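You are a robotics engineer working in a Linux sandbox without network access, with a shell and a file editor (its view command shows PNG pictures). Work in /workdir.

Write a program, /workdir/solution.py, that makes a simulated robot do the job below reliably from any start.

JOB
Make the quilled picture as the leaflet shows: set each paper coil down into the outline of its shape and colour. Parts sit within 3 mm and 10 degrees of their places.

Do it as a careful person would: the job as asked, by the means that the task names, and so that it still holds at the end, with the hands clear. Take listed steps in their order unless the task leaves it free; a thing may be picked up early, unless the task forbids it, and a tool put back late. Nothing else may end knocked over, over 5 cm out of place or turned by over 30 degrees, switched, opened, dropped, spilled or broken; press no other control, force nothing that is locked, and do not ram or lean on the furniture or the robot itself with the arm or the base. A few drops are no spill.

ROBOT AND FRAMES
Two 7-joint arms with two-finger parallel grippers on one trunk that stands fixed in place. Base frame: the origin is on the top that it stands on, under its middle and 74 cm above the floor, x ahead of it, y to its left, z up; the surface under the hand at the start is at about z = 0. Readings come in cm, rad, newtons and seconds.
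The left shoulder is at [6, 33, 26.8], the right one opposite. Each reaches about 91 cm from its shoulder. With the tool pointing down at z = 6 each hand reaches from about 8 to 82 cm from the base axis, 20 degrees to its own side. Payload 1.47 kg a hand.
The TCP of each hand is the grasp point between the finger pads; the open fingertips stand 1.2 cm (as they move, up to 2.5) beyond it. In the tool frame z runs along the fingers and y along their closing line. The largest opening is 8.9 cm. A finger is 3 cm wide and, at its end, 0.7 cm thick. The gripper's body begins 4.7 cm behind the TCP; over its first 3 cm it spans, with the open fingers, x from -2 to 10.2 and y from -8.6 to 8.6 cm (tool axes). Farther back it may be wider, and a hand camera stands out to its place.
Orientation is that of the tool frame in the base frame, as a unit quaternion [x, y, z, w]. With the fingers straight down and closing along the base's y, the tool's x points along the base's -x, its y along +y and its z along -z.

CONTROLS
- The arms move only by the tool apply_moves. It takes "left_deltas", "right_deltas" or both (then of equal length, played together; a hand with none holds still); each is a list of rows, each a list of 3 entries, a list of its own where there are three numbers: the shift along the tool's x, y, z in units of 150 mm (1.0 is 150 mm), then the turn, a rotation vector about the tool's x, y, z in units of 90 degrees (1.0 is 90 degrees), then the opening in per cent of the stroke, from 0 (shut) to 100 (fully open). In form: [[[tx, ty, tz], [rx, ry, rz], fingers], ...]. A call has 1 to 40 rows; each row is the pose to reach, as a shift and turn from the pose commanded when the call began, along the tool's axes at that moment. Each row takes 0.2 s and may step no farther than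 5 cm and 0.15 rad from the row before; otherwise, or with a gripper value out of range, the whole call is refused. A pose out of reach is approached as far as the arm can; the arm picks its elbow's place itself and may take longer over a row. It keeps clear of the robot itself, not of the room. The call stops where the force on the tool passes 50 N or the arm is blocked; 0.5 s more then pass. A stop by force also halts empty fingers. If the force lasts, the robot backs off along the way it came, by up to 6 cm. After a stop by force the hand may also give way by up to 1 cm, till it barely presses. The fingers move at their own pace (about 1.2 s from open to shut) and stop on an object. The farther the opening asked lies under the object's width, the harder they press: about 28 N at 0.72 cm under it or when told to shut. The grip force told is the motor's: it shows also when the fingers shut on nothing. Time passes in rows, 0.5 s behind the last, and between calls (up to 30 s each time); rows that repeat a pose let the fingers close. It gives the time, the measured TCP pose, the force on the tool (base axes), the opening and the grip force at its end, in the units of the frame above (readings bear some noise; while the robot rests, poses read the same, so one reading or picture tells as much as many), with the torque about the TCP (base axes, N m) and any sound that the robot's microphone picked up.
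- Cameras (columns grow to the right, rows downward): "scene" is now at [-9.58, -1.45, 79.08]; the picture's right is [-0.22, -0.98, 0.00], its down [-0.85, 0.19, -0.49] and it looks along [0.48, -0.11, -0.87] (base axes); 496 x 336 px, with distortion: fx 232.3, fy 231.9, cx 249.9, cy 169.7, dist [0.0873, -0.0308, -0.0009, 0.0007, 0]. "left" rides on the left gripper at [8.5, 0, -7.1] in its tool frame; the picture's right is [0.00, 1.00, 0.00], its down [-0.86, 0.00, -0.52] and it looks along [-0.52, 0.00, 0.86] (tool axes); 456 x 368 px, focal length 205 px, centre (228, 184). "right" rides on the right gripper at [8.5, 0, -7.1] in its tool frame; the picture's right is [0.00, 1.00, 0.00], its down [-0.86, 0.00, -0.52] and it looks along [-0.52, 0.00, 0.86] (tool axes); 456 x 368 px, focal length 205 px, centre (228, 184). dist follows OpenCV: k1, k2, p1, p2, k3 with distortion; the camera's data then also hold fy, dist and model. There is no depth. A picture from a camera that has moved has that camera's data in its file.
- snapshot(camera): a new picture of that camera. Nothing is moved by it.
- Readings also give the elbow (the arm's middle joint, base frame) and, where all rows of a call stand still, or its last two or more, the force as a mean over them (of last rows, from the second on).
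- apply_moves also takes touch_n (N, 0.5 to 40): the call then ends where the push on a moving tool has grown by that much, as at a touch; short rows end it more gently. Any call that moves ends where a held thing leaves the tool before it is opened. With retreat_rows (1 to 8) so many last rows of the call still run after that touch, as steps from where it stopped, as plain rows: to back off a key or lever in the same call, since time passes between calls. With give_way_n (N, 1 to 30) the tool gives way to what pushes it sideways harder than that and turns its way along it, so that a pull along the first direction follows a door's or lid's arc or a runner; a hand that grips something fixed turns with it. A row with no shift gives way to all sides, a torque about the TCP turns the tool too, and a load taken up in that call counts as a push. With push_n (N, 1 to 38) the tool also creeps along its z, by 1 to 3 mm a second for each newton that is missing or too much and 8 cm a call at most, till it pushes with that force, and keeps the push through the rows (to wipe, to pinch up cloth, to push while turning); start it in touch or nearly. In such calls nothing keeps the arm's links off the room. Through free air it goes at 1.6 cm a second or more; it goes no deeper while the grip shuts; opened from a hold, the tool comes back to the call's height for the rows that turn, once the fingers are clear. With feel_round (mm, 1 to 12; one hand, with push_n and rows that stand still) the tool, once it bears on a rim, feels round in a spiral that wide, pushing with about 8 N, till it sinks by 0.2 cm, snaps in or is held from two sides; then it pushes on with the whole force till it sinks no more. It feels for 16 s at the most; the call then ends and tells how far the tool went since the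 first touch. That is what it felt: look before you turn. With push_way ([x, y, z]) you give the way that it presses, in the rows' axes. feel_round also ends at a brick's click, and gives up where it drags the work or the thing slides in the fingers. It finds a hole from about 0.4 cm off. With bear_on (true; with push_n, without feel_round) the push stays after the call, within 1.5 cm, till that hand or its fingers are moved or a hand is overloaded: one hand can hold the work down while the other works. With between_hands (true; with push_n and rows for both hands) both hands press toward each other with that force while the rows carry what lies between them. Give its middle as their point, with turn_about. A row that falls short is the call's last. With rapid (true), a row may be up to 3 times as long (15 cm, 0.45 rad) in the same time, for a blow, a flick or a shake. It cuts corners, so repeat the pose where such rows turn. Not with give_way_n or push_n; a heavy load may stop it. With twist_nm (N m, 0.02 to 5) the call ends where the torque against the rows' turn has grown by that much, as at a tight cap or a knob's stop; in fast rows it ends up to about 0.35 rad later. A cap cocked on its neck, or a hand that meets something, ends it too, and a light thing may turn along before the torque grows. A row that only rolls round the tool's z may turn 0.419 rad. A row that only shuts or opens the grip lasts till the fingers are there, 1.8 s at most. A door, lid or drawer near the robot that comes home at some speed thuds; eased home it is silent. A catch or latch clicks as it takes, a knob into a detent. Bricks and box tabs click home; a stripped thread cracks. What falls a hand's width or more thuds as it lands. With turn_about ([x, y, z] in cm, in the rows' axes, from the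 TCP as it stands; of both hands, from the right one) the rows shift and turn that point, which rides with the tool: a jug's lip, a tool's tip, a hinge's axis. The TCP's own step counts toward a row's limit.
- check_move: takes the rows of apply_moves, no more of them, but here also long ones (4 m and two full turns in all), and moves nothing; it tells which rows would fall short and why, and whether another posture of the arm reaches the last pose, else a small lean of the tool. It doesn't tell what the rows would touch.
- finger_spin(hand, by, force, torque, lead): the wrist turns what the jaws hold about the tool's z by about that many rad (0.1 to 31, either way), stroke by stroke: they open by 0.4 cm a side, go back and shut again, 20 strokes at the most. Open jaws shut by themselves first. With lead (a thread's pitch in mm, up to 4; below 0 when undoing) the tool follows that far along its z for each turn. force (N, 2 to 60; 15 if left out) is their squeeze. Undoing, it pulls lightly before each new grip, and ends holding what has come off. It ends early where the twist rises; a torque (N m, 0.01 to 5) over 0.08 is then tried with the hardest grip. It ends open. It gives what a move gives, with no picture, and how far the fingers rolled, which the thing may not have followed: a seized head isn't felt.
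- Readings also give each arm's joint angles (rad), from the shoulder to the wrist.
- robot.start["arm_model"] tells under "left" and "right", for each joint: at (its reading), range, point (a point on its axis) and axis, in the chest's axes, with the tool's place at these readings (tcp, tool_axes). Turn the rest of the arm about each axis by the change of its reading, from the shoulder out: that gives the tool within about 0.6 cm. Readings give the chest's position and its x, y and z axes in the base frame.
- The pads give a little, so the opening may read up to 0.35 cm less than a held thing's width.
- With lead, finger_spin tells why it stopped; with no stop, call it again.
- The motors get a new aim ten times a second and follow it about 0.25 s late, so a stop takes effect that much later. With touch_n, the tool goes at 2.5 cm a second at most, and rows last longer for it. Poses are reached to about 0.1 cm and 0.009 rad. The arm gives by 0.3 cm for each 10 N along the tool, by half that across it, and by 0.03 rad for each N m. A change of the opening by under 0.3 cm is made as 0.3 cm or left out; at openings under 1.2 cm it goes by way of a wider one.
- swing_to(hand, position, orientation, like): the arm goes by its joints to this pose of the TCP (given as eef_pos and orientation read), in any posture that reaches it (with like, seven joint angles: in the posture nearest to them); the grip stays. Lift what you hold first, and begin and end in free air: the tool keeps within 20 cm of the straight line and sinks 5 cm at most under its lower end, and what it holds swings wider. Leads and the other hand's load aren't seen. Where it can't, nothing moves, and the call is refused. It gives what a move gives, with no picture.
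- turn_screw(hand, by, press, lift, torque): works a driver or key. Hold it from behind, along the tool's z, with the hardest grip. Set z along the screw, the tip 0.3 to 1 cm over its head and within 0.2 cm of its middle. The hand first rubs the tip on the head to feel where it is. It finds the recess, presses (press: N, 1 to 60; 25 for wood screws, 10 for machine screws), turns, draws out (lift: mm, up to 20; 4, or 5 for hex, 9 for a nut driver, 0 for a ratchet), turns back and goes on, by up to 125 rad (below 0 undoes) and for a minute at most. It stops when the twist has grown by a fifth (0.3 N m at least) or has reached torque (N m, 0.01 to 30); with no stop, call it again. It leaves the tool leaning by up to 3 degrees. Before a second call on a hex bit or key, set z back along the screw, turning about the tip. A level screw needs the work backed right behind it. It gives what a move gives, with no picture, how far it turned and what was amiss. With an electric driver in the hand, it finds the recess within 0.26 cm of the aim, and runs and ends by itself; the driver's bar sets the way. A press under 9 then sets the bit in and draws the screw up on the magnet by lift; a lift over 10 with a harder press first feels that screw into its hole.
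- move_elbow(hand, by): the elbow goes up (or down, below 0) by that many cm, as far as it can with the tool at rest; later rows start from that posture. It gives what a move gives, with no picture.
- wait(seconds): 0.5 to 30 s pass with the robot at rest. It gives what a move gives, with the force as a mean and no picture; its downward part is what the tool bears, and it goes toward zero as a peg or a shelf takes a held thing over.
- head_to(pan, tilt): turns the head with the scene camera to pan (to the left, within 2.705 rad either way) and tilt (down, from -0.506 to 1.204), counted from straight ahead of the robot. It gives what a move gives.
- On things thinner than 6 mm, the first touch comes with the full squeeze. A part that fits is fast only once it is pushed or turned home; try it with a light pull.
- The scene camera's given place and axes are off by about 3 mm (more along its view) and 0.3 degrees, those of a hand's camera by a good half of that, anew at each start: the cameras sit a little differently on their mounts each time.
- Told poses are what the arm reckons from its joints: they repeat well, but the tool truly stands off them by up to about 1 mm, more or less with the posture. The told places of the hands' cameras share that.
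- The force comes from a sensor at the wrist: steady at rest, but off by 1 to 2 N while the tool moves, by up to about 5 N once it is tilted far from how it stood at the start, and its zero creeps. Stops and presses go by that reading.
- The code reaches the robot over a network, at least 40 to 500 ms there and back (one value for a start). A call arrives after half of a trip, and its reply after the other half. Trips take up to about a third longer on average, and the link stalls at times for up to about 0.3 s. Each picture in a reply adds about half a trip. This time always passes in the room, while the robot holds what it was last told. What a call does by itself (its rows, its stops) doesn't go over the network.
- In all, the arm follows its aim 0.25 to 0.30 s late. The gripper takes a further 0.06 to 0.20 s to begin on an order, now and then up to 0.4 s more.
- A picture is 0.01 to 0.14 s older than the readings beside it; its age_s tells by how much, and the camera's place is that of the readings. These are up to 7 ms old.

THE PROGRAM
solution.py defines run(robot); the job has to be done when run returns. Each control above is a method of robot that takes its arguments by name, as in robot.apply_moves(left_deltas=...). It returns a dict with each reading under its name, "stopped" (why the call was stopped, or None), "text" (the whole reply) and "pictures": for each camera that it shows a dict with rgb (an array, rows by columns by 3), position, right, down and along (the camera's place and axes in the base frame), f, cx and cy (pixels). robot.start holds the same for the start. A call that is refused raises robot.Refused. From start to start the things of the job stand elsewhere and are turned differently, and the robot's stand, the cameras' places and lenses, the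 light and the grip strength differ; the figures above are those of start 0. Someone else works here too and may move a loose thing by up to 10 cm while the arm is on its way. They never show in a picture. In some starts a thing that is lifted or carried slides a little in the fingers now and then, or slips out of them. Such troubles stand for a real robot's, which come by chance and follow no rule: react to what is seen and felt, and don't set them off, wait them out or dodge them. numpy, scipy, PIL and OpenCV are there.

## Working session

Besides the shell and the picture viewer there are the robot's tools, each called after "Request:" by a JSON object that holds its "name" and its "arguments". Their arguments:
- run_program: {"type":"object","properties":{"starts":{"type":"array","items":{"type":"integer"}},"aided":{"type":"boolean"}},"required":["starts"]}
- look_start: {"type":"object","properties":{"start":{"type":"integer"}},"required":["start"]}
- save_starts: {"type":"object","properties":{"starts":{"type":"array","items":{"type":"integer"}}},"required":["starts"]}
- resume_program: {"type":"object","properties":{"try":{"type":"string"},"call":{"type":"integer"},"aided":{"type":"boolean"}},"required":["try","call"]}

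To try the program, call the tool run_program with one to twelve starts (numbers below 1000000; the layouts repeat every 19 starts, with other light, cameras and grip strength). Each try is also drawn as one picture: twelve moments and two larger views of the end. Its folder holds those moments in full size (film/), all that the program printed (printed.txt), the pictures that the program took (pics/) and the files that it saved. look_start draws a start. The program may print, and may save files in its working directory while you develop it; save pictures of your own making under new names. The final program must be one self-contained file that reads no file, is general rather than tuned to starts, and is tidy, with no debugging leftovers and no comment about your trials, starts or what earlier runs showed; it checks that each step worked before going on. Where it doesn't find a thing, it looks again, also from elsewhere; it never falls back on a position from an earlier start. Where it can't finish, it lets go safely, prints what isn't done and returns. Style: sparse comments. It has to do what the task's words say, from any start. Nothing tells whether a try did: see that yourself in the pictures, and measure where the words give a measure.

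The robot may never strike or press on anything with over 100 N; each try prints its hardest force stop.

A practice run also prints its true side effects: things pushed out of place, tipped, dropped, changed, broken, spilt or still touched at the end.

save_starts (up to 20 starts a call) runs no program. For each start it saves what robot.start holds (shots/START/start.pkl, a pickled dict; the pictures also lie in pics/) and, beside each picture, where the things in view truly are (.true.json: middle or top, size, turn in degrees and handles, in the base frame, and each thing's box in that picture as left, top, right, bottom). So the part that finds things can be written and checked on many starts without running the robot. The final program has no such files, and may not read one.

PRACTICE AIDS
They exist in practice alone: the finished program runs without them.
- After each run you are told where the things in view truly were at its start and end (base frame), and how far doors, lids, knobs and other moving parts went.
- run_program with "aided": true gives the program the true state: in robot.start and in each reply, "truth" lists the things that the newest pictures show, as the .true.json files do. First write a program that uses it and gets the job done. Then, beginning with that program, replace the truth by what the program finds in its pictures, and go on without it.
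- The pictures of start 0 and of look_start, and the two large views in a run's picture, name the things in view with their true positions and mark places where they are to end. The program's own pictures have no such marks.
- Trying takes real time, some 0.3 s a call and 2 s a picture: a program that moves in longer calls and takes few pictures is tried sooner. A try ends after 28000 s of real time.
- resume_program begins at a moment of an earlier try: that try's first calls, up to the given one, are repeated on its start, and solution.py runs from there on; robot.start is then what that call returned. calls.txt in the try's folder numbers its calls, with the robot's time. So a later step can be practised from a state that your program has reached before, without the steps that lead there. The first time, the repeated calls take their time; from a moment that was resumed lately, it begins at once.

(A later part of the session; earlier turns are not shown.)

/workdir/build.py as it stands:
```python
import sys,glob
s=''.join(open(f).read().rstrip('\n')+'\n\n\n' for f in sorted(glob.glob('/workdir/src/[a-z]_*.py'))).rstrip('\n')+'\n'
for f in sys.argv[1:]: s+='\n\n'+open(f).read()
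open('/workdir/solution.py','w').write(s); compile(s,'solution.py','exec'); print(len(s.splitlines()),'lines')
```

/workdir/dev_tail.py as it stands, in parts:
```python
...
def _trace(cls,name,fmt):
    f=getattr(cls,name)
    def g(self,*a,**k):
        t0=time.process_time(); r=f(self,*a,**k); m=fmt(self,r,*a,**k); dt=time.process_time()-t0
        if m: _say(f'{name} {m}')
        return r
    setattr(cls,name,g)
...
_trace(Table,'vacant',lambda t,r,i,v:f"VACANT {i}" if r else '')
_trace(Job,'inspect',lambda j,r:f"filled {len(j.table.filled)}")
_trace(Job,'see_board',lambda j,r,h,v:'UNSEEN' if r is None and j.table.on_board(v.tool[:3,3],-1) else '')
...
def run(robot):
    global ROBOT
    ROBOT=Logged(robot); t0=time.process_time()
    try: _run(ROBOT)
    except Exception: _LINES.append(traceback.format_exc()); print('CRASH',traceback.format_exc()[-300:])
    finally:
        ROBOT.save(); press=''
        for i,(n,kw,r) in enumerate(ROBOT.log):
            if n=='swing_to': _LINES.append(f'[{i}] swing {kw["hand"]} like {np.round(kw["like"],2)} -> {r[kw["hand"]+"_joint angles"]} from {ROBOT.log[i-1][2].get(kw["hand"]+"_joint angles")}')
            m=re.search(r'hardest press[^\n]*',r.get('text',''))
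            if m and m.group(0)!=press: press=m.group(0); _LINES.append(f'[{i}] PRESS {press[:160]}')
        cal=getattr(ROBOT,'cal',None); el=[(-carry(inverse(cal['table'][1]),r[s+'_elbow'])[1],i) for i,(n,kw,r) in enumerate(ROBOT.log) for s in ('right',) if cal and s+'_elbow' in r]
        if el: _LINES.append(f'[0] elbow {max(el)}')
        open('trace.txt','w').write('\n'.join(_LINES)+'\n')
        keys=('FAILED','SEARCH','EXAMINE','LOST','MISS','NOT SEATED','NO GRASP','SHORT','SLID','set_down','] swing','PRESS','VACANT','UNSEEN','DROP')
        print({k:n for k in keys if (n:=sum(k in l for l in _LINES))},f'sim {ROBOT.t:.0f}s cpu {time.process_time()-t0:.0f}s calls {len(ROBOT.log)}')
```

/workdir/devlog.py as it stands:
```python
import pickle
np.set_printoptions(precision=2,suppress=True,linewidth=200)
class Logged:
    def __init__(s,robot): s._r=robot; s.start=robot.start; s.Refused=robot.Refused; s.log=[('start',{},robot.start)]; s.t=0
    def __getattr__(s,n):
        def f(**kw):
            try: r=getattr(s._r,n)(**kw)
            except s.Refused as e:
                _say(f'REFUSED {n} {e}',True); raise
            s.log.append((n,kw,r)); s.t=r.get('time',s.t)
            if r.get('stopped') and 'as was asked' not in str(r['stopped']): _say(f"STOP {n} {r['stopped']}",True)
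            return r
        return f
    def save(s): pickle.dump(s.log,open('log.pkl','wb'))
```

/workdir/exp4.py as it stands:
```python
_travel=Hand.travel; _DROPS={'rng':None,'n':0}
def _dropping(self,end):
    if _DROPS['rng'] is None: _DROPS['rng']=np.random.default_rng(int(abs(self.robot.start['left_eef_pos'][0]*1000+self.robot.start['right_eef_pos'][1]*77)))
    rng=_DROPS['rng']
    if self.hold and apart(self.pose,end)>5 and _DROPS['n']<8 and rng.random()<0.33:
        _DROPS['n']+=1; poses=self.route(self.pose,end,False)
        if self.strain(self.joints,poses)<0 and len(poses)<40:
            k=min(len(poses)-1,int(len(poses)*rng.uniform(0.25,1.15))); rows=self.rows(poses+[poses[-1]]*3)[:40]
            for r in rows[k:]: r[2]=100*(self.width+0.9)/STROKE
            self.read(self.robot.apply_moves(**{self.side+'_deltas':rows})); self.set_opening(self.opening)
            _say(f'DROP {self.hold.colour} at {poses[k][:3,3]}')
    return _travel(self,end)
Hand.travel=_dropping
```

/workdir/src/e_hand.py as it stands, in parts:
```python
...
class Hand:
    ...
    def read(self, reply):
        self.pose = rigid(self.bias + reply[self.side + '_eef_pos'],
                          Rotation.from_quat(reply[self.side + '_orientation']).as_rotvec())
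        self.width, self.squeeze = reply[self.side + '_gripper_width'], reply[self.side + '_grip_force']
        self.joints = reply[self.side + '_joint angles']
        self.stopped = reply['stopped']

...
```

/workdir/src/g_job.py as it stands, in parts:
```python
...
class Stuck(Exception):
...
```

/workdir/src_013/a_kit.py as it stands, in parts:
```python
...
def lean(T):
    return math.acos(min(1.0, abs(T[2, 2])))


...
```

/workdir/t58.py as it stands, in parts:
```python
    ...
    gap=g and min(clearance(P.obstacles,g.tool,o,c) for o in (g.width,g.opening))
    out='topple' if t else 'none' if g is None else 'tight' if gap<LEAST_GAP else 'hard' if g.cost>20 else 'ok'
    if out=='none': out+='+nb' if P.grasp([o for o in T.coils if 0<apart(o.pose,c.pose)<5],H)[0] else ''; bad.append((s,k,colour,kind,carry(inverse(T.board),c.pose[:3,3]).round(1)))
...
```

```bash
cd /workdir; cat src/a_kit.py src/d_table.py
```

```text
"""Makes the quilled picture: each coil is picked up, lined up by the hand camera and set into its outline.

Lengths are in cm and angles in rad. Poses are 4 x 4 matrices in the base frame unless named otherwise.
"""
import contextlib
import copy
import itertools
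import math
from collections import Counter, namedtuple
from functools import lru_cache

import cv2
import numpy as np
from scipy.spatial.transform import Rotation

# ---------------------------------------------------------------- the kit

Kind = namedtuple('Kind', 'form length width tint')
KINDS = {
    'brown': Kind('round', 2.28, 2.28, (0.457, 0.31, 0.233)),
    'orange': Kind('petal', 4.2, 2.0, (0.59, 0.289, 0.121)),
    'yellow': Kind('petal', 4.2, 2.0, (0.493, 0.40, 0.107)),
    'green': Kind('leaf', 4.2, 1.8, (0.26, 0.497, 0.243)),
    'purple': Kind('oval', 3.36, 1.28, (0.31, 0.215, 0.475)),
    'blue': Kind('wing', 3.35, 2.1, (0.16, 0.275, 0.565)),
    'pink': Kind('wing', 2.55, 1.6, (0.453, 0.224, 0.323)),
    'red': Kind('round', 1.68, 1.68, (0.625, 0.18, 0.195)),
}
LEAFLET_STEPS = (('brown',), ('orange',), ('yellow',), ('green',), ('purple',), ('pink', 'blue'), ('red',))

# Outlines in the board's frame: colour, centre of the widest part, and direction away from the point (degrees).
OUTLINES = [('brown', -4.8, 2.0, 0.0)] + [
    (('orange', 'yellow')[k % 2], -4.8 + 5.05 * math.cos(math.radians(22.5 + 45 * k)),
     2.0 + 5.05 * math.sin(math.radians(22.5 + 45 * k)), 22.5 + 45 * k) for k in range(8)] + [
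    ('green', -7.7, -6.6, -15.0), ('green', -1.7, -6.6, 15.0), ('purple', 6.6, 4.0, 75.0),
    ('blue', 3.907, 6.507, 137.2), ('blue', 10.186, 4.825, 12.8), ('pink', 3.628, 2.747, -157.2),
    ('pink', 8.548, 1.429, -52.8), ('red', 4.0, -4.0, 0.0), ('red', 7.3, -3.2, 0.0), ('red', 10.0, -5.4, 0.0)]

COIL_HEIGHT = 1.6
BOARD_SIZE, FRAME_WIDTH = (26.8, 20.8), 1.455
CANVAS_Z, RIM_Z, FRAME_Z = 2.1, 2.7, 2.62
RIM_OFFSET, RIM_HALF = 0.165, 0.115
TRAY_SIZE, TRAY_RIM_WIDTH = (29.8, 79.0), 0.7
MAT_Z, TRAY_RIM_Z = 0.5, 1.5
GREY, CANVAS, RIM = (0.333, 0.333, 0.333), (0.344, 0.338, 0.318), (0.43, 0.355, 0.215)
FRAME, WOOD, SHADED_BROWN = (0.44, 0.313, 0.247), (0.395, 0.343, 0.262), (0.52, 0.302, 0.178)


# ---------------------------------------------------------------- geometry

def wrap(angle):
    return (angle + math.pi) % (2 * math.pi) - math.pi


def unit(v):
    v = np.asarray(v, float)
    return v / (np.linalg.norm(v, axis=-1, keepdims=True) + 1e-9)


def rigid(shift=(0, 0, 0), turn=(0, 0, 0)):
    T = np.eye(4)
    T[:3, :3] = cv2.Rodrigues(np.array(turn, float))[0]
    T[:3, 3] = shift
    return T


def flat(x, y, z, yaw):
    return rigid((x, y, z), (0, 0, yaw))


def raised(T, height):
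    return rigid((0, 0, height)) @ T


def inverse(T):
    return np.linalg.inv(T)


def carry(T, points):
    return np.asarray(points, float) @ T[:3, :3].T + T[:3, 3]


def twist(T):
    return np.r_[T[:3, 3], Rotation.from_matrix(T[:3, :3]).as_rotvec()]


def heading(T):
    return math.atan2(T[1, 0], T[0, 0])


def lean(T):
    return math.acos(min(1.0, abs(T[2, 2])))


def apart(A, B):
    return float(np.linalg.norm(A[:2, 3] - B[:2, 3]))


def at_height(points, z):
    return np.c_[points[:, :2], np.full(len(points), z)]


def box(x0, x1, y0, y1, z0, z1):
    return np.array([(x, y, z) for z in (z0, z1) for x, y in ((x0, y0), (x1, y0), (x1, y1), (x0, y1))], float)


@lru_cache(maxsize=None)
def contour(colour, grow=0.0, count=0):
    """Points and normals round a coil's shape, about the centre of its widest part: corners, or evenly spaced."""
    form, length, width, _ = KINDS[colour]
    t = np.linspace(0, 1, 401)
    if form == 'leaf':
        x = length * (t - 0.5)
        radius = (length ** 2 + width ** 2) / (4 * width)
        side = np.c_[x, np.sqrt(radius ** 2 - x ** 2) - radius + width / 2]
    elif form in ('petal', 'wing'):
        r, reach = width / 2, length - width / 2
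        tangent = np.array([-r / reach, math.sqrt(1 - (r / reach) ** 2)])
        bulge = 0.28 * t * (1 - t) * (form == 'petal')
        side = np.vstack([r * np.c_[np.cos(np.pi * t), np.sin(np.pi * t)],
                          np.outer(1 - t, [-reach, 0]) + np.outer(r * t + bulge, tangent)])
    else:
        side = np.c_[length / 2 * np.cos(np.pi * t), width / 2 * np.sin(np.pi * t)]
    shape = np.vstack([side, side * [1, -1]])
    a = np.linspace(0, 2 * np.pi, 720 if count else 72, endpoint=False)
    normals = np.c_[np.cos(a), np.sin(a)]
    points = shape[(normals @ shape.T).argmax(1)] + grow * normals
    if count:
        ring = np.c_[points, normals][np.r_[:len(a), 0]]
        arc = np.r_[0, np.cumsum(np.linalg.norm(np.diff(ring[:, :2], axis=0), axis=1) + 1e-9)]
        ring = np.stack([np.interp((np.arange(count) + 0.5) * arc[-1] / count, arc, c) for c in ring.T], 1)
        points, normals = ring[:, :2], unit(ring[:, 2:])
    return at_height(points, 0), at_height(normals, 0)


@lru_cache(maxsize=None)
def prism(colour):
    ring = contour(colour)[0]
    return np.vstack([at_height(ring, -COIL_HEIGHT / 2), at_height(ring, COIL_HEIGHT / 2)])


def seat(index):
    """Pose of a coil that sits in its outline, in the board's frame."""
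    _, x, y, degrees = OUTLINES[index]
    return flat(x, y, CANVAS_Z + COIL_HEIGHT / 2, math.radians(degrees))


@lru_cache(maxsize=None)
def rim_lines():
    """Points along the middle of every rim's top, with their normals, in the board's frame."""
    points, normals = [], []
    for index, (colour, *_) in enumerate(OUTLINES):
        ring, out = contour(colour, RIM_OFFSET, int(8 + 8 * KINDS[colour].length))
        points.append(at_height(carry(seat(index), ring), RIM_Z))
        normals.append(out @ seat(index)[:3, :3].T)
    return np.vstack(points), np.vstack(normals)


CAMERA_MOUNT = rigid((8.51, 0, -7.035), (-0.4262, -0.4262, 1.5285))


def fingertip(opening):
    """How far the fingertips stand beyond the TCP."""
    return 2.48 - 1.28 * (max(opening - 1, 0) / 7.87) ** 2.8


def finger_boxes(opening):
    """The pads, the thicker roots and the links of both fingers, in the tool frame."""
    tip, half = fingertip(opening), opening / 2
    sizes = ((1.5, 0.0, 0.7, 0.0, 3.8), (1.5, 0.4, 1.3, 1.5, 4.0), (1.8, 0.0, 2.6, 3.2, 6.0), (1.8, 0.0, 6.0, 5.0, 8.0))
    return [box(-x, x, side * (half + y0), side * (half + y1), tip - z0, tip - z1)
            for x, y0, y1, z0, z1 in sizes for side in (1, -1)]


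# ---------------------------------------------------------------- what lies where

KINDRED = (('brown', 'orange', 'red', 'pink'), ('purple', 'blue'))


class Coil:
    def __init__(self, colour, pose, distance=0.0, score=1.0):
        self.colour, self.pose, self.distance, self.score = colour, pose, distance, score
        self.examined, self.failed, self.view = False, [], None

    def doubt(self):
        self.examined, self.distance, self.score = False, 0.0, 0.1

    @property
    def lying(self):
        return lean(self.pose) > 0.8

    @property
    def solid(self):
        return carry(self.pose, prism(self.colour))


class Obstacle:
    """An upright convex block round some points."""

    def __init__(self, points, owner=None):
        ring = cv2.convexHull(points[:, :2].astype(np.float32))[:, 0].astype(float)
        ring = cv2.approxPolyDP(ring.astype(np.float32), 0.02, True)[:, 0].astype(float)
        sides = unit(np.roll(ring, -1, 0) - ring)
        self.normals = np.c_[sides[:, 1], -sides[:, 0]]
        self.offsets = (self.normals * ring).sum(1)
        self.top, self.owner = points[:, 2].max(), owner

    def gap(self, points):
        """Least clearance of the points; heights are known better than places, so they count double."""
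        beside = (points[:, :2] @ self.normals.T - self.offsets).max(1)
        return float(np.maximum(beside, 2 * (points[:, 2] - self.top)).min())


def border(size, width, z0, z1):
    x, y = np.array(size) / 2
    return [box(-x, -x + width, -y, y, z0, z1), box(x - width, x, -y, y, z0, z1),
            box(-x, x, -y, -y + width, z0, z1), box(-x, x, y - width, y, z0, z1)]


class Table:
    def __init__(self, board, tray):
        self.board, self.tray = board, tray
        self.coils, self.filled = [], set()

    def empty_outlines(self, colour):
        return [i for i, outline in enumerate(OUTLINES) if outline[0] == colour and i not in self.filled]

    def seated(self):
        return [Coil(OUTLINES[i][0], self.board @ seat(i)) for i in self.filled]

    def solids(self, but=None):
        return [coil.solid for coil in self.seated() + self.coils if coil is not but]

    def screen(self, view, held):
        """Mask of what hides the board's rims and frame."""
        ends = [(carry(coil.pose, contour(coil.colour)[0]), coil.pose[2, 3] + COIL_HEIGHT / 2) for coil in self.seated()]
        tops = [np.vstack([at_height(ring, RIM_Z), at_height(ring, z)]) for ring, z in ends]
        return np.maximum(view.cover([coil.solid for coil in self.coils] + held, 3), view.cover(tops, 1))

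    def on_board(self, point, margin=0.0):
        return bool((np.abs(carry(inverse(self.board), point)[:2]) < np.array(BOARD_SIZE) / 2 + margin).all())

    def in_tray(self, point, margin=0.0):
        return bool((np.abs(carry(inverse(self.tray), point)[:2]) < np.array(TRAY_SIZE) / 2 + margin).all())

    def floor(self, point):
        if self.overhang(np.array([[point[0], point[1], 0.0]])) > 0 or point[0] < -5 or not self.in_tray(point, 30):
            return None
        return CANVAS_Z if self.on_board(point) else MAT_Z if self.in_tray(point, 0.3) else 0.0

    def overhang(self, points):
        """How far the points reach into the space kept for the leaflet, which leans back behind the tray, or the wall."""
        x, y, z = carry(inverse(self.tray), points).T
        limit = np.minimum(TRAY_SIZE[0] / 2 + 2.4 + 0.47 * z + 2 * np.maximum(np.abs(y) - 30, 0), 32)
        return float((x - limit).max())

    def obstacles(self):
        x, y = np.array(BOARD_SIZE) / 2
        outer = np.array(TRAY_SIZE) + 2 * TRAY_RIM_WIDTH
        blocks = [Obstacle(carry(self.board, box(-x, x, -y, y, 0, RIM_Z))), Obstacle(box(-200, 200, -200, 200, -1, 0)),
                  Obstacle(carry(self.tray, box(-outer[0] / 2, outer[0] / 2, -outer[1] / 2, outer[1] / 2, 0, MAT_Z)))]
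        blocks += [Obstacle(carry(self.tray, b)) for b in border(outer, TRAY_RIM_WIDTH, 0, TRAY_RIM_Z)]
        return blocks + [Obstacle(coil.solid, coil) for coil in self.seated() + self.coils]

    def hollow(self, index, grow):
        ring = carry(self.board @ seat(index), contour(OUTLINES[index][0], grow)[0])
        return np.vstack([at_height(ring, CANVAS_Z), at_height(ring, RIM_Z)])

    def hollows(self, colour, grow):
        """Empty outlines whose floor may be taken for this colour."""
        kin = next((group for group in KINDRED if colour in group), [colour])
        return [self.hollow(i, grow) for other in kin for i in self.empty_outlines(other)]

    def lookalikes(self, colour):
        """Seated coils, and the frame, if they have about this colour."""
        parts = [coil.solid for coil in self.seated() if coil.colour == colour]
        if colour in ('brown', 'orange', 'red'):
            parts += [carry(self.board, b) for b in border(np.add(BOARD_SIZE, 0.2), FRAME_WIDTH + 0.2, MAT_Z, RIM_Z + 0.1)]
        return parts

    def update(self, view, held=()):
        """Takes the loose coils of a picture into the list, and strikes those whose place it shows to be bare."""
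        eye = view.camera[:3, 3]
        for colour in KINDS:
            if not self.empty_outlines(colour):
                self.coils = [coil for coil in self.coils if coil.colour != colour]
                continue
            known = [coil.solid for coil in self.seated() + [coil for coil in self.coils if coil.examined]]
            alike = self.lookalikes(colour) + self.hollows(colour, 0.3) + list(held)
            hidden = view.cover(alike + known, 1)
            unseen = [coil for coil in self.coils if coil.colour == colour and not coil.examined]
            for pose, score in spot_coils(view, colour, hidden, self.floor):
                distance = float(np.linalg.norm(pose[:3, 3] - eye))
                coil = min(unseen, key=lambda coil: apart(coil.pose, pose), default=None)
                if coil is None or apart(coil.pose, pose) > 2.5:
                    self.coils.append(Coil(colour, pose, distance, score))
                    continue
                unseen.remove(coil)
                coil.view = view
                better = distance / score ** 2 < 1.3 * coil.distance / coil.score ** 2
                if better or apart(coil.pose, pose) > 0.05 * distance / score:
                    coil.pose, coil.distance, coil.score = pose, distance, score
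            for coil in unseen:
                if np.linalg.norm(coil.pose[:3, 3] - eye) < max(22.0, coil.distance):
                    others = view.cover(alike + self.solids(coil), 1)
                    seen, contrast = coverage(view, colour, coil.pose, view.evidence(colour), others)
                    if seen > 0.6 and contrast < 0.3:
                        self.coils.remove(coil)

    def doubtful(self, coil):
        """Whether a close look has shown the coil other than standing plainly beside the board."""
        odd = coil.score < 0.68 or lean(coil.pose) > 0.1 or self.on_board(coil.pose[:3, 3])
        return odd and not coil.examined and coil.distance < 25

    def locate(self, views, colour, around):
        """Lists a coil that lies near a point, however it has come to rest; gives it, or None."""
        earlier = [coil for coil in self.coils
                   if coil.colour == colour and self.doubtful(coil) and apart(coil.pose, rigid(around)) < 12]
        self.coils = [coil for coil in self.coils if coil not in earlier]
        alike = self.lookalikes(colour) + [coil.solid for coil in self.coils if coil.colour == colour]
        maps = []
        for view in views:
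            evidence = view.evidence(colour).astype(np.float32)
            evidence = np.where(view.cover(self.solids(), 0) > 0, np.maximum(evidence, 0), evidence)
            evidence = np.where(view.cover(self.hollows(colour, 0.05), 1) > 0, np.minimum(evidence, 0.3 * evidence), evidence)
            maps.append(np.where(view.cover(alike, 1) > 0, 0, evidence))
        pose, score = locate_coil(views, maps, colour, around, self.floor)
        if score < 0.1:
            return None
        pose, agree = fit_coil(views, colour, pose, FREE, alike, reaches=(2, 1.5, 1.5))
        for rest in [self.board @ seat(index) for index in self.empty_outlines(colour)]:
            if apart(rest, pose) < 0.5 and pose[2, 3] < rest[2, 3] + 0.5:
                pose = rest
        coil = Coil(colour, pose, 0.0, agree)
        coil.examined, coil.failed = True, sum((old.failed for old in earlier), [])
        self.coils.append(coil)
        return coil

    def vacant(self, index, views):
        """Whether the views show that no coil stands up out of an outline."""
        colour, rest = OUTLINES[index][0], self.board @ seat(index)
        others = [coil.solid for coil in self.seated() + self.coils if apart(coil.pose, rest) > 0.1]
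        shown = np.concatenate([view.evidence(colour)[
            view.paint(np.zeros_like(view.hand), [carry(rest, prism(colour))])
            > view.cover(others + [self.hollow(index, 0.0)], 1)] for view in views])
        return len(shown) > 40 and (shown > 0.2).mean() < 0.08
```

```bash
cd /workdir; python3 - <<'E'
s=open('devlog.py').read()
if 'LIMIT' not in s:
    s=s.replace("class Logged:","LIMIT=[1500]\nclass Logged:").replace("        def f(**kw):\n","        def f(**kw):\n            if s.t>LIMIT[0]: LIMIT[0]=1e9; raise Stuck('time limit')\n")
    open('devlog.py','w').write(s)
s=open('dev_tail.py').read()
if "'topple'" not in s:
    s=s.replace("_trace(Job,'inspect'","_trace(Job,'topple',lambda j,r,c:f\"TOPPLE {c.colour} {c.pose[:3,3]} tilt {math.degrees(lean(c.pose)):.0f}\" if r else '')\n_trace(Job,'inspect'").replace("'UNSEEN','DROP')","'UNSEEN','DROP','TOPPLE')")
    open('dev_tail.py','w').write(s)
E
cat devlog.py | head -12; cat f.sh tr.sh; cp -r src src_014; python3 build.py devlog.py dev_tail.py exp4.py
```

```text
import pickle
np.set_printoptions(precision=2,suppress=True,linewidth=200)
LIMIT=[1500]
class Logged:
    def __init__(s,robot): s._r=robot; s.start=robot.start; s.Refused=robot.Refused; s.log=[('start',{},robot.start)]; s.t=0
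    def __getattr__(s,n):
        def f(**kw):
            if s.t>LIMIT[0]: LIMIT[0]=1e9; raise Stuck('time limit')
            try: r=getattr(s._r,n)(**kw)
            except s.Refused as e:
                _say(f'REFUSED {n} {e}',True); raise
            s.log.append((n,kw,r)); s.t=r.get('time',s.t)
f () 
{ 
    W=135 ./tr.sh $1 $2 $3 | grep -v "examine EX\|still_holds\|STOP\|cost [0-4]\.[0-9] lean 0 .*w [0-9.]*/[0-9.]*$\|insert True" | sed 's/ exact False d.*/ inexact/;s/ [0-9]*s\]/]/;s/ agree / /;s/ sc / /'
}
#!/bin/bash
# tr.sh run from to
grep -v "swing" runs/$1/trace.txt | tail -n +4 | awk -v a=${2:-0} -v b=${3:-99999} '{k=substr($1,2)+0; if(k>=a&&k<=b) print}' | sed -e 's/ exact True d.*//' -e 's/ tilt 0 / /' -e 's/ F [0-9.]*//' -e 's/  */ /g' | cut -c1-${W:-150}
1911 lines
```

Request:
{"name": "run_program", "arguments": {"starts": [1,4,12], "aided": true}}

```text
start 1: the program ran to its end; ended at 1505 s after 976 calls; force stops 0; side effects: none; picture: runs/014_start1/film.png
truly, at the start (base frame, cm): framed quilling board middle [35.4, 7.0, 1.6], turned -90.0 degrees; brown round coil middle [39.0, 40.9, 1.3], turned -94.0 degrees; orange petal coil middle [31.7, -26.8, 1.3], turned 113.0 degrees; yellow petal coil middle [49.4, 20.1, 1.3], turned 114.0 degrees; orange petal coil middle [45.8, 33.6, 1.3], turned 107.0 degrees; yellow petal coil middle [32.1, 26.6, 1.3], turned -96.0 degrees; orange petal coil middle [38.5, -19.7, 1.3], turned 89.0 degrees; yellow petal coil middle [38.5, -26.9, 1.3], turned -82.0 degrees; orange petal coil middle [45.4, -12.6, 1.3], turned 68.0 degrees; yellow petal coil middle [31.8, -12.4, 1.3], turned -88.0 degrees; green leaf coil middle [38.9, 26.5, 1.3], turned 78.0 degrees; green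 leaf coil middle [25.4, 33.8, 1.3], turned -71.0 degrees; purple oval coil middle [45.3, -19.8, 1.3], turned 68.0 degrees; blue wing coil middle [13.4, -23.6, 0.8], turned 24.0 degrees; blue wing coil middle [37.2, -14.4, 1.3], turned -60.0 degrees; pink wing coil middle [39.0, 33.7, 1.3], turned -104.0 degrees
truly, at the end (base frame, cm): framed quilling board middle [35.4, 7.0, 1.6], turned -90.0 degrees; brown round coil middle [37.4, 11.8, 2.9], turned 175.0 degrees; orange petal coil middle [33.8, 10.3, 2.9], turned -158.0 degrees; yellow petal coil middle [39.0, 15.5, 2.9], turned 66.0 degrees; orange petal coil middle [41.1, 13.3, 2.9], turned 22.0 degrees; yellow petal coil middle [33.8, 13.4, 2.9], turned 157.0 degrees; orange petal coil middle [35.9, 15.5, 2.9], turned 112.0 degrees; yellow petal coil middle [35.8, 8.1, 2.9], turned -114.0 degrees; orange petal coil middle [38.9, 8.1, 2.9], turned -68.0 degrees; yellow petal coil middle [30.8, -11.5, 1.3], turned 59.0 degrees; green leaf coil middle [28.8, 14.8, 2.9], turned 74.0 degrees; green leaf coil middle [28.8, 8.7, 2.9], turned -76.0 degrees; purple oval coil middle [39.4, 0.4, 2.9], turned 164.0 degrees; blue wing coil middle [41.4, 2.7, 2.9], turned 46.0 degrees; blue wing coil middle [40.0, -2.6, 2.9], turned -78.0 degrees; pink wing coil middle [37.1, -1.3, 2.9], turned -143.0 degrees
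Stopped early: time limit
Not done, these outlines are still empty: yellow, red, red
{'SEARCH': 1, 'EXAMINE': 56, 'LOST': 8, 'MISS': 1, 'SLID': 3, 'set_down': 24, '] swing': 6, 'DROP': 8, 'TOPPLE': 30} sim 1505s cpu 117s calls 977

start 4: the program ran to its end; ended at 1505 s after 854 calls; force stops 0; side effects: none; picture: runs/014_start4/film.png
truly, at the start (base frame, cm): framed quilling board middle [29.9, 5.7, 1.6], turned -91.0 degrees; brown round coil middle [33.9, 39.5, 1.3], turned -94.0 degrees; orange petal coil middle [25.9, -28.2, 1.3], turned 113.0 degrees; yellow petal coil middle [38.8, 24.3, 1.3], turned -116.0 degrees; orange petal coil middle [40.6, 32.2, 1.3], turned 106.0 degrees; yellow petal coil middle [28.0, 26.7, 1.3], turned 43.0 degrees; orange petal coil middle [32.9, -21.1, 1.3], turned 89.0 degrees; yellow petal coil middle [32.7, -28.3, 1.3], turned -82.0 degrees; orange petal coil middle [26.7, -15.5, 1.3], turned 125.0 degrees; yellow petal coil middle [43.8, 6.3, 1.3], turned 101.0 degrees; green leaf coil middle [43.8, 13.8, 1.3], turned 102.0 degrees; green leaf coil middle [20.2, 32.5, 1.3], turned -72.0 degrees; purple oval coil middle [39.7, -21.2, 1.3], turned 67.0 degrees; blue wing coil middle [18.0, -26.3, 1.3], turned 66.0 degrees; blue wing coil middle [33.4, -15.6, 1.3], turned -62.0 degrees; pink wing coil middle [33.8, 32.3, 1.3], turned -105.0 degrees
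truly, at the end (base frame, cm): framed quilling board middle [29.9, 5.7, 1.6], turned -91.0 degrees; brown round coil middle [32.0, 10.4, 2.9], turned 163.0 degrees; orange petal coil middle [33.5, 6.7, 2.9], turned -69.0 degrees; yellow petal coil middle [30.5, 6.7, 2.9], turned -113.0 degrees; orange petal coil middle [35.8, 11.9, 2.9], turned 21.0 degrees; yellow petal coil middle [33.6, 14.0, 2.9], turned 66.0 degrees; orange petal coil middle [30.5, 14.2, 2.9], turned 111.0 degrees; yellow petal coil middle [35.6, 8.8, 2.9], turned -24.0 degrees; orange petal coil middle [28.2, 9.0, 2.9], turned -159.0 degrees; yellow petal coil middle [28.4, 12.1, 2.9], turned 156.0 degrees; green leaf coil middle [37.3, 26.5, 1.4], turned 150.0 degrees; green leaf coil middle [20.2, 32.5, 1.3], turned -72.0 degrees; purple oval coil middle [33.8, -1.1, 2.9], turned 164.0 degrees; blue wing coil middle [36.0, 1.2, 2.9], turned 45.0 degrees; blue wing coil middle [34.5, -4.0, 2.9], turned -78.0 degrees; pink wing coil middle [31.5, -2.7, 2.9], turned -144.0 degrees
Stopped early: time limit
Not done, these outlines are still empty: green, green
{'EXAMINE': 40, 'LOST': 8, 'set_down': 19, '] swing': 9, 'DROP': 8, 'TOPPLE': 20} sim 1505s cpu 97s calls 855

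start 12: the program ran to its end; ended at 1512 s after 955 calls; force stops 0; side effects: none; picture: runs/014_start12/film.png
truly, at the start (base frame, cm): framed quilling board middle [30.7, 9.2, 1.6], turned -177.0 degrees; brown round coil middle [34.0, 41.1, 1.3], turned -94.0 degrees; orange petal coil middle [26.7, -26.7, 1.3], turned 113.0 degrees; yellow petal coil middle [39.7, 25.2, 1.3], turned -118.0 degrees; orange petal coil middle [40.8, 33.8, 1.3], turned 107.0 degrees; yellow petal coil middle [27.1, 26.7, 1.3], turned -96.0 degrees; orange petal coil middle [33.5, -19.5, 1.3], turned 89.0 degrees; yellow petal coil middle [33.5, -26.7, 1.3], turned -82.0 degrees; orange petal coil middle [40.3, -6.5, 1.3], turned 90.0 degrees; yellow petal coil middle [26.8, -12.3, 1.3], turned -88.0 degrees; green leaf coil middle [32.7, 24.0, 1.3], turned -161.0 degrees; green leaf coil middle [20.4, 34.0, 1.3], turned -71.0 degrees; purple oval coil middle [40.3, -19.6, 1.3], turned 68.0 degrees; blue wing coil middle [16.6, -29.9, 1.3], turned -93.0 degrees; blue wing coil middle [36.1, -13.3, 1.3], turned -15.0 degrees; pink wing coil middle [34.0, 33.9, 1.3], turned -104.0 degrees
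truly, at the end (base frame, cm): framed quilling board middle [30.7, 9.2, 1.6], turned -177.0 degrees; brown round coil middle [35.6, 7.4, 2.9], turned -111.0 degrees; orange petal coil middle [32.0, 5.7, 2.9], turned -154.0 degrees; yellow petal coil middle [34.3, 3.7, 2.9], turned -109.0 degrees; orange petal coil middle [39.2, 9.2, 2.9], turned 26.0 degrees; yellow petal coil middle [31.9, 8.8, 2.9], turned 161.0 degrees; orange petal coil middle [37.4, 3.9, 2.9], turned -64.0 degrees; yellow petal coil middle [36.9, 11.2, 2.9], turned 71.0 degrees; orange petal coil middle [33.9, 11.1, 2.9], turned 116.0 degrees; yellow petal coil middle [39.3, 6.2, 2.9], turned -20.0 degrees; green leaf coil middle [32.1, 15.9, 2.9], turned -161.0 degrees; green leaf coil middle [38.0, 16.2, 2.9], turned 168.0 degrees; purple oval coil middle [24.3, 4.8, 2.9], turned 77.0 degrees; blue wing coil middle [16.6, -29.9, 1.3], turned -93.0 degrees; blue wing coil middle [26.7, 2.9, 2.9], turned -40.0 degrees; pink wing coil middle [22.5, 6.9, 2.9], turned 130.0 degrees
[364 535s] STOP apply_moves stopped in row 6 (right hand): the held thing left the tool; the commanded pose is now the measured one
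Stopped early: time limit
Not done, these outlines are still empty: blue, pink, red, red
{'FAILED': 1, 'EXAMINE': 55, 'LOST': 7, 'SHORT': 1, 'set_down': 23, '] swing': 5, 'DROP': 6, 'TOPPLE': 31} sim 1512s cpu 108s calls 956
```

```bash
cd /workdir; source f.sh; f 014_start4 0 420 | head -90
```

```text
[67] DROP orange at [26.7 -1.76 7.76]
[74] locate orange NONE
[82] locate orange [26.23 -3.72 3.29] tilt 19 yaw 158 0.86
[87] grip True right orange at [26.23 -3.72 3.29] tilt 19 0.86 cost 4.5 lean 0 turn -77 w 1.91/2.16 inexact
[92] set_down right [ 25.36 -13.75 7.83] lean 4
[125] grip True right orange at [ 25.42 -27.32 1.3 ] 0.92 cost 4.2 lean 6 turn 96 w 1.99/2.03 inexact
[127] DROP orange at [ 23.06 -15.21 7.8 ]
[134] locate orange NONE
[134] set_down right [ 23.03 -15.33 9.51] lean 0
[172] DROP yellow at [31.15 22.93 7.79]
[179] locate yellow NONE
[201] DROP yellow at [31.43 26.14 7.8 ]
[208] locate yellow NONE
[226] grip True left yellow at [43.76 7.36 1.3 ] 0.70 cost 5.6 lean 0 turn -47 w 2.00/2.00
[239] grip True left green at [43.82 13.86 1.3 ] 0.94 cost 5.0 lean 0 turn -50 w 1.80/1.80
[241] DROP green at [33.51 13.65 7.96]
[250] locate green [35.58 13.59 4.51] yaw -88 0.81
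[256] locate green [35.58 13.56 4.54] yaw 91 0.75
[261] grip True left green at [35.58 13.56 4.54] 0.75 cost 0.1 lean 0 turn -56 w 1.80/1.80 inexact
[263] DROP green at [35.8 21.85 7.81]
[270] locate green [38.21 21.44 1.59] tilt 52 yaw -45 0.54
[276] locate green [38.19 21.43 1.47] tilt 89 yaw 134 0.96
[276] set_down left [38.22 21.46 9.47] lean 0
[281] grip True left green at [38.19 21.43 1.47] tilt 89 0.96 cost 2.7 lean 0 turn -27 w 1.60/1.60 inexact
[286] set_down left [36.6 25.46 7.79] lean 0
[292] locate green [37.28 25. 1.44] tilt 90 yaw -30 0.97
[295] topple TOPPLE green [37.28 25. 1.44] tilt 90
[301] locate green [37.53 25.2 1.47] tilt 89 yaw 152 0.95
[304] topple TOPPLE green [37.53 25.2 1.47] tilt 89
[310] locate green [37.77 25.57 1.47] tilt 89 yaw 152 0.95
[315] grip True left green at [37.77 25.57 1.47] tilt 89 0.95 cost 0.3 lean 0 turn -15 w 1.60/1.60 inexact
[320] set_down left [37.16 25.15 7.83] lean 0
[326] locate green [37.36 25.1 1.42] tilt 90 yaw -30 0.96
[329] topple TOPPLE green [37.36 25.1 1.42] tilt 90
[335] locate green [37.61 25.52 1.47] tilt 90 yaw -30 0.91
[338] topple TOPPLE green [37.61 25.52 1.47] tilt 90
[344] locate green [37.81 25.91 1.46] tilt 90 yaw -29 0.93
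[349] grip True left green at [37.81 25.91 1.46] tilt 90 0.93 cost 0.0 lean 0 turn -17 w 1.60/1.60 inexact
[354] set_down left [37.22 26.66 7.82] lean 0
[360] locate green [37.37 26.6 1.45] tilt 90 yaw -30 0.95
[363] topple TOPPLE green [37.37 26.6 1.45] tilt 90
[369] locate green [37.63 27. 1.47] tilt 89 yaw -30 0.95
[372] topple TOPPLE green [37.63 27. 1.47] tilt 89
[378] locate green [37.84 27.32 1.46] tilt 90 yaw 151 0.95
[383] grip True left green at [37.84 27.32 1.46] tilt 90 0.95 cost 0.0 lean 0 turn -19 w 1.60/1.60 inexact
[388] set_down left [37.17 26.65 7.8 ] lean 0
[394] locate green [37.38 26.47 1.44] tilt 90 yaw 150 0.95
[397] topple TOPPLE green [37.38 26.47 1.44] tilt 90
[403] locate green [37.65 26.91 1.42] tilt 90 yaw -29 0.95
[406] topple TOPPLE green [37.65 26.91 1.42] tilt 90
[412] locate green [37.9 27.36 1.45] tilt 89 yaw -29 0.95
[417] grip True left green at [37.9 27.36 1.45] tilt 89 0.95 cost 0.2 lean 0 turn -19 w 1.60/1.60 inexact
[0] elbow (np.float64(50.70623935831842), 0)
```

```bash
cd /workdir; source f.sh; for s in 1 12; do echo == $s; f 014_start$s 0 2000 | grep -v "locate.*NONE" | awk '/TOPPLE/{t++} {print}' | head -75 | cut -c1-110; done
```

```text
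== 1
[63] DROP orange at [32.33 0.75 7.79]
[78] locate orange [33.44 -2.75 3.02] tilt 80 yaw -24 0.19
[83] grip True right orange at [33.44 -2.75 3.02] tilt 80 0.19 cost 2.7 lean 0 turn -72 w 1.57/2.39 inexact
[88] set_down right [ 25.71 -12.58 7.87] lean 0
[114] DROP orange at [27.33 -3.34 7.81]
[144] search SEARCH ['orange'] -> ye(32,25) gr(39,26) ye(49,21) ye(32,-14) re(25,27) bl(38,-15) gr(25,34) pi(3
[150] locate orange [26.86 -3.7 3.4 ] tilt 2 yaw -172 0.87
[155] grip True right orange at [26.86 -3.7 3.4 ] tilt 2 0.87 cost 1.0 lean 0 turn 134 w 2.00/2.00 inexact
[160] set_down right [ 25.86 -12.62 7.79] lean 2
[180] DROP yellow at [35.3 6.57 7.76]
[187] locate yellow [35. 4.46 3.13] tilt 16 yaw -119 0.76
[192] grip True right yellow at [35. 4.46 3.13] tilt 16 0.76 cost 2.1 lean 0 turn 9 w 1.98/2.09 inexact
[194] DROP yellow at [ 30.61 -12.05 7.8 ]
[201] locate yellow [ 31.95 -13.91 1.56] tilt 88 yaw -112 0.94
[201] set_down right [ 30.57 -12.09 9.44] lean 0
[204] topple TOPPLE yellow [ 31.95 -13.91 1.56] tilt 88
[210] locate yellow [ 32.37 -14.1 1.51] tilt 90 yaw -105 0.91
[213] topple TOPPLE yellow [ 32.37 -14.1 1.51] tilt 90
[219] locate yellow [ 33.09 -14.31 1.56] tilt 89 yaw -97 0.89
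[226] displacement yellow [ 0. -0.15] 0.23 SLID
[228] DROP yellow at [ 27.01 -12.87 7.8 ]
[235] set_down right [ 26.98 -12.78 9.51] lean 0
[267] grip True left yellow at [48.94 21.07 1.3 ] 0.79 cost 5.6 lean 0 turn -50 w 2.00/2.00
[281] grip True right yellow at [ 33.09 -14.31 1.56] tilt 89 0.89 cost 0.5 lean 0 turn -131 w 1.60/1.60 inexac
[286] set_down right [ 30.27 -12.45 7.82] lean 0
[292] locate yellow [ 30.21 -12.46 1.48] tilt 88 yaw -31 0.94
[295] topple TOPPLE yellow [ 30.21 -12.46 1.48] tilt 88
[308] DROP yellow at [34. -6.11 7.81]
[323] locate yellow [ 33.4 -10.68 1.53] tilt 90 yaw 88 0.93
[326] topple TOPPLE yellow [ 33.4 -10.68 1.53] tilt 90
[334] locate yellow [ 33.76 -12.85 1.53] tilt 81 yaw -96 0.33
[339] grip True right yellow at [ 33.76 -12.85 1.53] tilt 81 0.33 cost 4.8 lean 0 turn 48 w 1.58/1.60 inexact
[344] set_down right [ 30.27 -12.71 7.82] lean 0
[350] locate yellow [ 30.38 -12.55 1.68] tilt 82 yaw -118 0.38
[353] topple TOPPLE yellow [ 30.38 -12.55 1.68] tilt 82
[359] locate yellow [ 30.46 -12.61 1.69] tilt 82 yaw -119 0.42
[362] topple TOPPLE yellow [ 30.46 -12.61 1.69] tilt 82
[368] locate yellow [ 30.51 -12.64 1.61] tilt 83 yaw -120 0.38
[373] grip True right yellow at [ 30.51 -12.64 1.61] tilt 83 0.38 cost 1.8 lean 0 turn 20 w 1.59/1.60 inexact
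[378] set_down right [ 30.24 -12.62 7.8 ] lean 0
[384] locate yellow [ 30.33 -12.56 1.55] tilt 82 yaw -117 0.37
[387] topple TOPPLE yellow [ 30.33 -12.56 1.55] tilt 82
[393] locate yellow [ 30.57 -12.64 1.52] tilt 82 yaw -117 0.38
[396] topple TOPPLE yellow [ 30.57 -12.64 1.52] tilt 82
[402] locate yellow [ 30.71 -12.71 1.58] tilt 83 yaw -119 0.39
[407] grip True right yellow at [ 30.71 -12.71 1.58] tilt 83 0.39 cost 1.8 lean 0 turn 22 w 1.59/1.60 inexact
[412] set_down right [ 30.25 -12.63 7.86] lean 0
[418] locate yellow [ 30.29 -12.59 1.64] tilt 82 yaw -119 0.42
[421] topple TOPPLE yellow [ 30.29 -12.59 1.64] tilt 82
[427] locate yellow [ 30.31 -12.62 1.66] tilt 84 yaw -120 0.37
[430] topple TOPPLE yellow [ 30.31 -12.62 1.66] tilt 84
[436] locate yellow [ 30.47 -12.69 1.51] tilt 85 yaw -120 0.37
[441] grip True right yellow at [ 30.47 -12.69 1.51] tilt 85 0.37 cost 1.3 lean 0 turn 20 w 1.59/1.60 inexact
[446] set_down right [ 30.24 -12.6 7.79] lean 1
[452] locate yellow [ 30.36 -12.5 1.61] tilt 84 yaw -119 0.37
[455] topple TOPPLE yellow [ 30.36 -12.5 1.61] tilt 84
[461] locate yellow [ 30.76 -12.65 1.55] tilt 83 yaw -118 0.39
[464] topple TOPPLE yellow [ 30.76 -12.65 1.55] tilt 83
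[470] locate yellow [ 31. -12.8 1.63] tilt 83 yaw -119 0.40
[475] grip True right yellow at [ 31. -12.8 1.63] tilt 83 0.40 cost 1.8 lean 0 turn 22 w 1.59/1.60 inexact
[480] set_down right [ 30.25 -12.69 7.84] lean 0
[486] locate yellow [ 30.37 -12.57 1.55] tilt 84 yaw -119 0.35
[489] topple TOPPLE yellow [ 30.37 -12.57 1.55] tilt 84
[495] locate yellow [ 30.63 -12.71 1.54] tilt 85 yaw -120 0.38
[498] topple TOPPLE yellow [ 30.63 -12.71 1.54] tilt 85
[504] locate yellow [ 30.92 -12.88 1.57] tilt 84 yaw -121 0.40
[509] grip True right yellow at [ 30.92 -12.88 1.57] tilt 84 0.40 cost 1.6 lean 0 turn 20 w 1.59/1.60 inexact
[514] set_down right [ 30.29 -12.47 7.81] lean 0
[520] locate yellow [ 30.31 -12.42 1.52] tilt 84 yaw -120 0.36
[523] topple TOPPLE yellow [ 30.31 -12.42 1.52] tilt 84
[529] locate yellow [ 30.58 -12.58 1.61] tilt 84 yaw -120 0.39
[532] topple TOPPLE yellow [ 30.58 -12.58 1.61] tilt 84
[538] locate yellow [ 30.69 -12.61 1.59] tilt 84 yaw -121 0.37
[543] grip True right yellow at [ 30.69 -12.61 1.59] tilt 84 0.37 cost 1.6 lean 0 turn 19 w 1.59/1.60 inexact
[548] set_down right [ 30.19 -12.54 7.8 ] lean 0
== 12
[60] DROP orange at [39.88 -3.86 7.8 ]
[137] DROP yellow at [36.7 4.25 7.76]
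[144] locate yellow [34.67 1.9 3.21] tilt 52 yaw -90 0.29
[150] locate yellow [34.64 3.84 3.39] tilt 51 yaw 83 0.77
[155] grip True right yellow at [34.64 3.84 3.39] tilt 51 0.77 cost 34.0 lean 0 turn 34 w 1.24/1.83 inexact
[160] set_down right [34.35 -8.05 7.79] lean 0
[166] locate yellow [35.52 -6.3 1.55] tilt 89 yaw 60 0.88
[169] topple TOPPLE yellow [35.52 -6.3 1.55] tilt 89
[237] grip True left green at [20.41 34.06 1.3 ] 0.99 cost 15.6 lean 18 turn 16 w 4.19/4.25 inexact
[242] set_down left [30.72 28.08 7.82] lean 20
[295] DROP pink at [22.4 7.1 7.78]
[302] locate pink [22.75 6.69 3.08] tilt 72 yaw -162 0.53
[308] grip False right pink at [22.75 6.69 3.08] tilt 72 0.53 cost 9.6 lean 0 turn -12 w 1.52/2.91 FAILED
[316] locate pink [22.36 7.16 2.9 ] yaw 131 0.77
[321] grip True right pink at [22.36 7.16 2.9 ] 0.77 cost 0.0 lean 0 turn 63 w 1.60/1.61 inexact
[323] DROP pink at [22.24 3.37 7.8 ]
[330] locate pink [22.05 3.26 3.58] tilt 72 yaw -61 0.54
[338] locate pink [21.97 3.16 3.37] tilt 73 yaw -60 0.47
[338] set_down right [22.05 3.25 9.52] lean 0
[343] grip True right pink at [21.97 3.16 3.37] tilt 73 0.47 cost 14.5 lean 0 turn 52 w 1.53/1.71 inexact
[345] DROP pink at [20.58 -0.64 7.8 ]
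[352] locate pink [20.47 -0.01 3.54] tilt 65 yaw -140 0.50
[358] locate pink [20.78 -0.11 3.78] tilt 82 yaw -72 0.43
[358] set_down right [20.43 -0.04 9.53] lean 0
[363] grip True right pink at [20.78 -0.11 3.78] tilt 82 0.43 cost 2.0 lean 0 turn 34 w 1.59/1.61 inexact
[364] travel SHORT right [20.51 -7.77 8.44] [20.59 -5.31 8.23] 'time: 534.7\nleft_eef_pos: [33.29, 45.15, 14.9
[370] locate pink [20.72 -0.31 3.63] tilt 74 yaw -71 0.62
[376] locate pink [20.7 -0.38 3.52] tilt 71 yaw -76 0.46
[376] set_down right [20.65 -0.32 9.53] lean 0
[381] grip True right pink at [20.7 -0.38 3.52] tilt 71 0.46 cost 4.8 lean 0 turn 31 w 1.52/1.61 inexact
[383] DROP pink at [20.46 -7.86 7.8 ]
[390] locate pink [20.3 -7.8 1.36] tilt 90 yaw 93 0.96
[390] set_down right [20.43 -7.97 9.5 ] lean 0
[395] topple TOPPLE pink [20.3 -7.8 1.36] tilt 90
[401] locate pink [20. -7.82 1.38] tilt 90 yaw 95 0.97
[404] topple TOPPLE pink [20. -7.82 1.38] tilt 90
[410] locate pink [19.7 -7.83 1.4 ] tilt 89 yaw 97 0.97
[418] displacement pink [0. 0.] 0.48
[432] grip True right pink at [19.7 -7.83 1.4 ] tilt 89 0.97 cost 0.2 lean 0 turn 35 w 1.60/1.61 inexact
[437] set_down right [20.39 -7.91 7.84] lean 0
[443] locate pink [20.47 -7.73 1.36] tilt 90 yaw 91 0.97
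[446] topple TOPPLE pink [20.47 -7.73 1.36] tilt 90
[452] locate pink [20.13 -7.72 1.36] tilt 90 yaw 92 0.97
[455] topple TOPPLE pink [20.13 -7.72 1.36] tilt 90
[461] locate pink [19.78 -7.74 1.36] tilt 90 yaw 93 0.97
[466] grip True right pink at [19.78 -7.74 1.36] tilt 90 0.97 cost 0.1 lean 0 turn 32 w 1.60/1.61 inexact
[471] set_down right [20.41 -7.74 7.75] lean 0
[477] locate pink [20.42 -7.73 1.35] tilt 90 yaw 91 0.95
[480] topple TOPPLE pink [20.42 -7.73 1.35] tilt 90
[486] locate pink [20.07 -7.69 1.37] tilt 90 yaw 92 0.95
[489] topple TOPPLE pink [20.07 -7.69 1.37] tilt 90
[495] locate pink [19.74 -7.72 1.41] tilt 90 yaw 94 0.97
[500] grip True right pink at [19.74 -7.72 1.41] tilt 90 0.97 cost 0.0 lean 0 turn 32 w 1.60/1.61 inexact
[505] set_down right [20.41 -7.72 7.78] lean 0
[511] locate pink [20.38 -7.69 1.33] tilt 90 yaw 91 0.95
[514] topple TOPPLE pink [20.38 -7.69 1.33] tilt 90
[520] locate pink [20.09 -7.68 1.36] tilt 89 yaw 93 0.98
[523] topple TOPPLE pink [20.09 -7.68 1.36] tilt 89
[529] locate pink [19.68 -7.68 1.38] tilt 90 yaw 94 0.96
[534] grip True right pink at [19.68 -7.68 1.38] tilt 90 0.96 cost 0.0 lean 0 turn 32 w 1.60/1.61 inexact
[539] set_down right [20.43 -7.75 7.84] lean 0
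[545] locate pink [20.48 -7.77 1.39] tilt 90 yaw 91 0.95
[548] topple TOPPLE pink [20.48 -7.77 1.39] tilt 90
[554] locate pink [20.18 -7.78 1.36] tilt 90 yaw 92 0.97
[557] topple TOPPLE pink [20.18 -7.78 1.36] tilt 90
[563] locate pink [19.95 -7.78 1.36] tilt 90 yaw 94 0.97
[568] grip True right pink at [19.95 -7.78 1.36] tilt 90 0.97 cost 0.0 lean 0 turn 33 w 1.60/1.61 inexact
[573] set_down right [20.48 -7.71 7.87] lean 0
[579] locate pink [20.47 -7.69 1.36] tilt 90 yaw 91 0.96
[582] topple TOPPLE pink [20.47 -7.69 1.36] tilt 90
[588] locate pink [20.11 -7.69 1.37] tilt 90 yaw 93 0.98
[591] topple TOPPLE pink [20.11 -7.69 1.37] tilt 90
[597] locate pink [19.67 -7.72 1.36] tilt 90 yaw 95 0.94
[602] grip True right pink at [19.67 -7.72 1.36] tilt 90 0.94 cost 0.1 lean 0 turn 33 w 1.60/1.61 inexact
[607] set_down right [20.42 -7.7 7.8 ] lean 0
```

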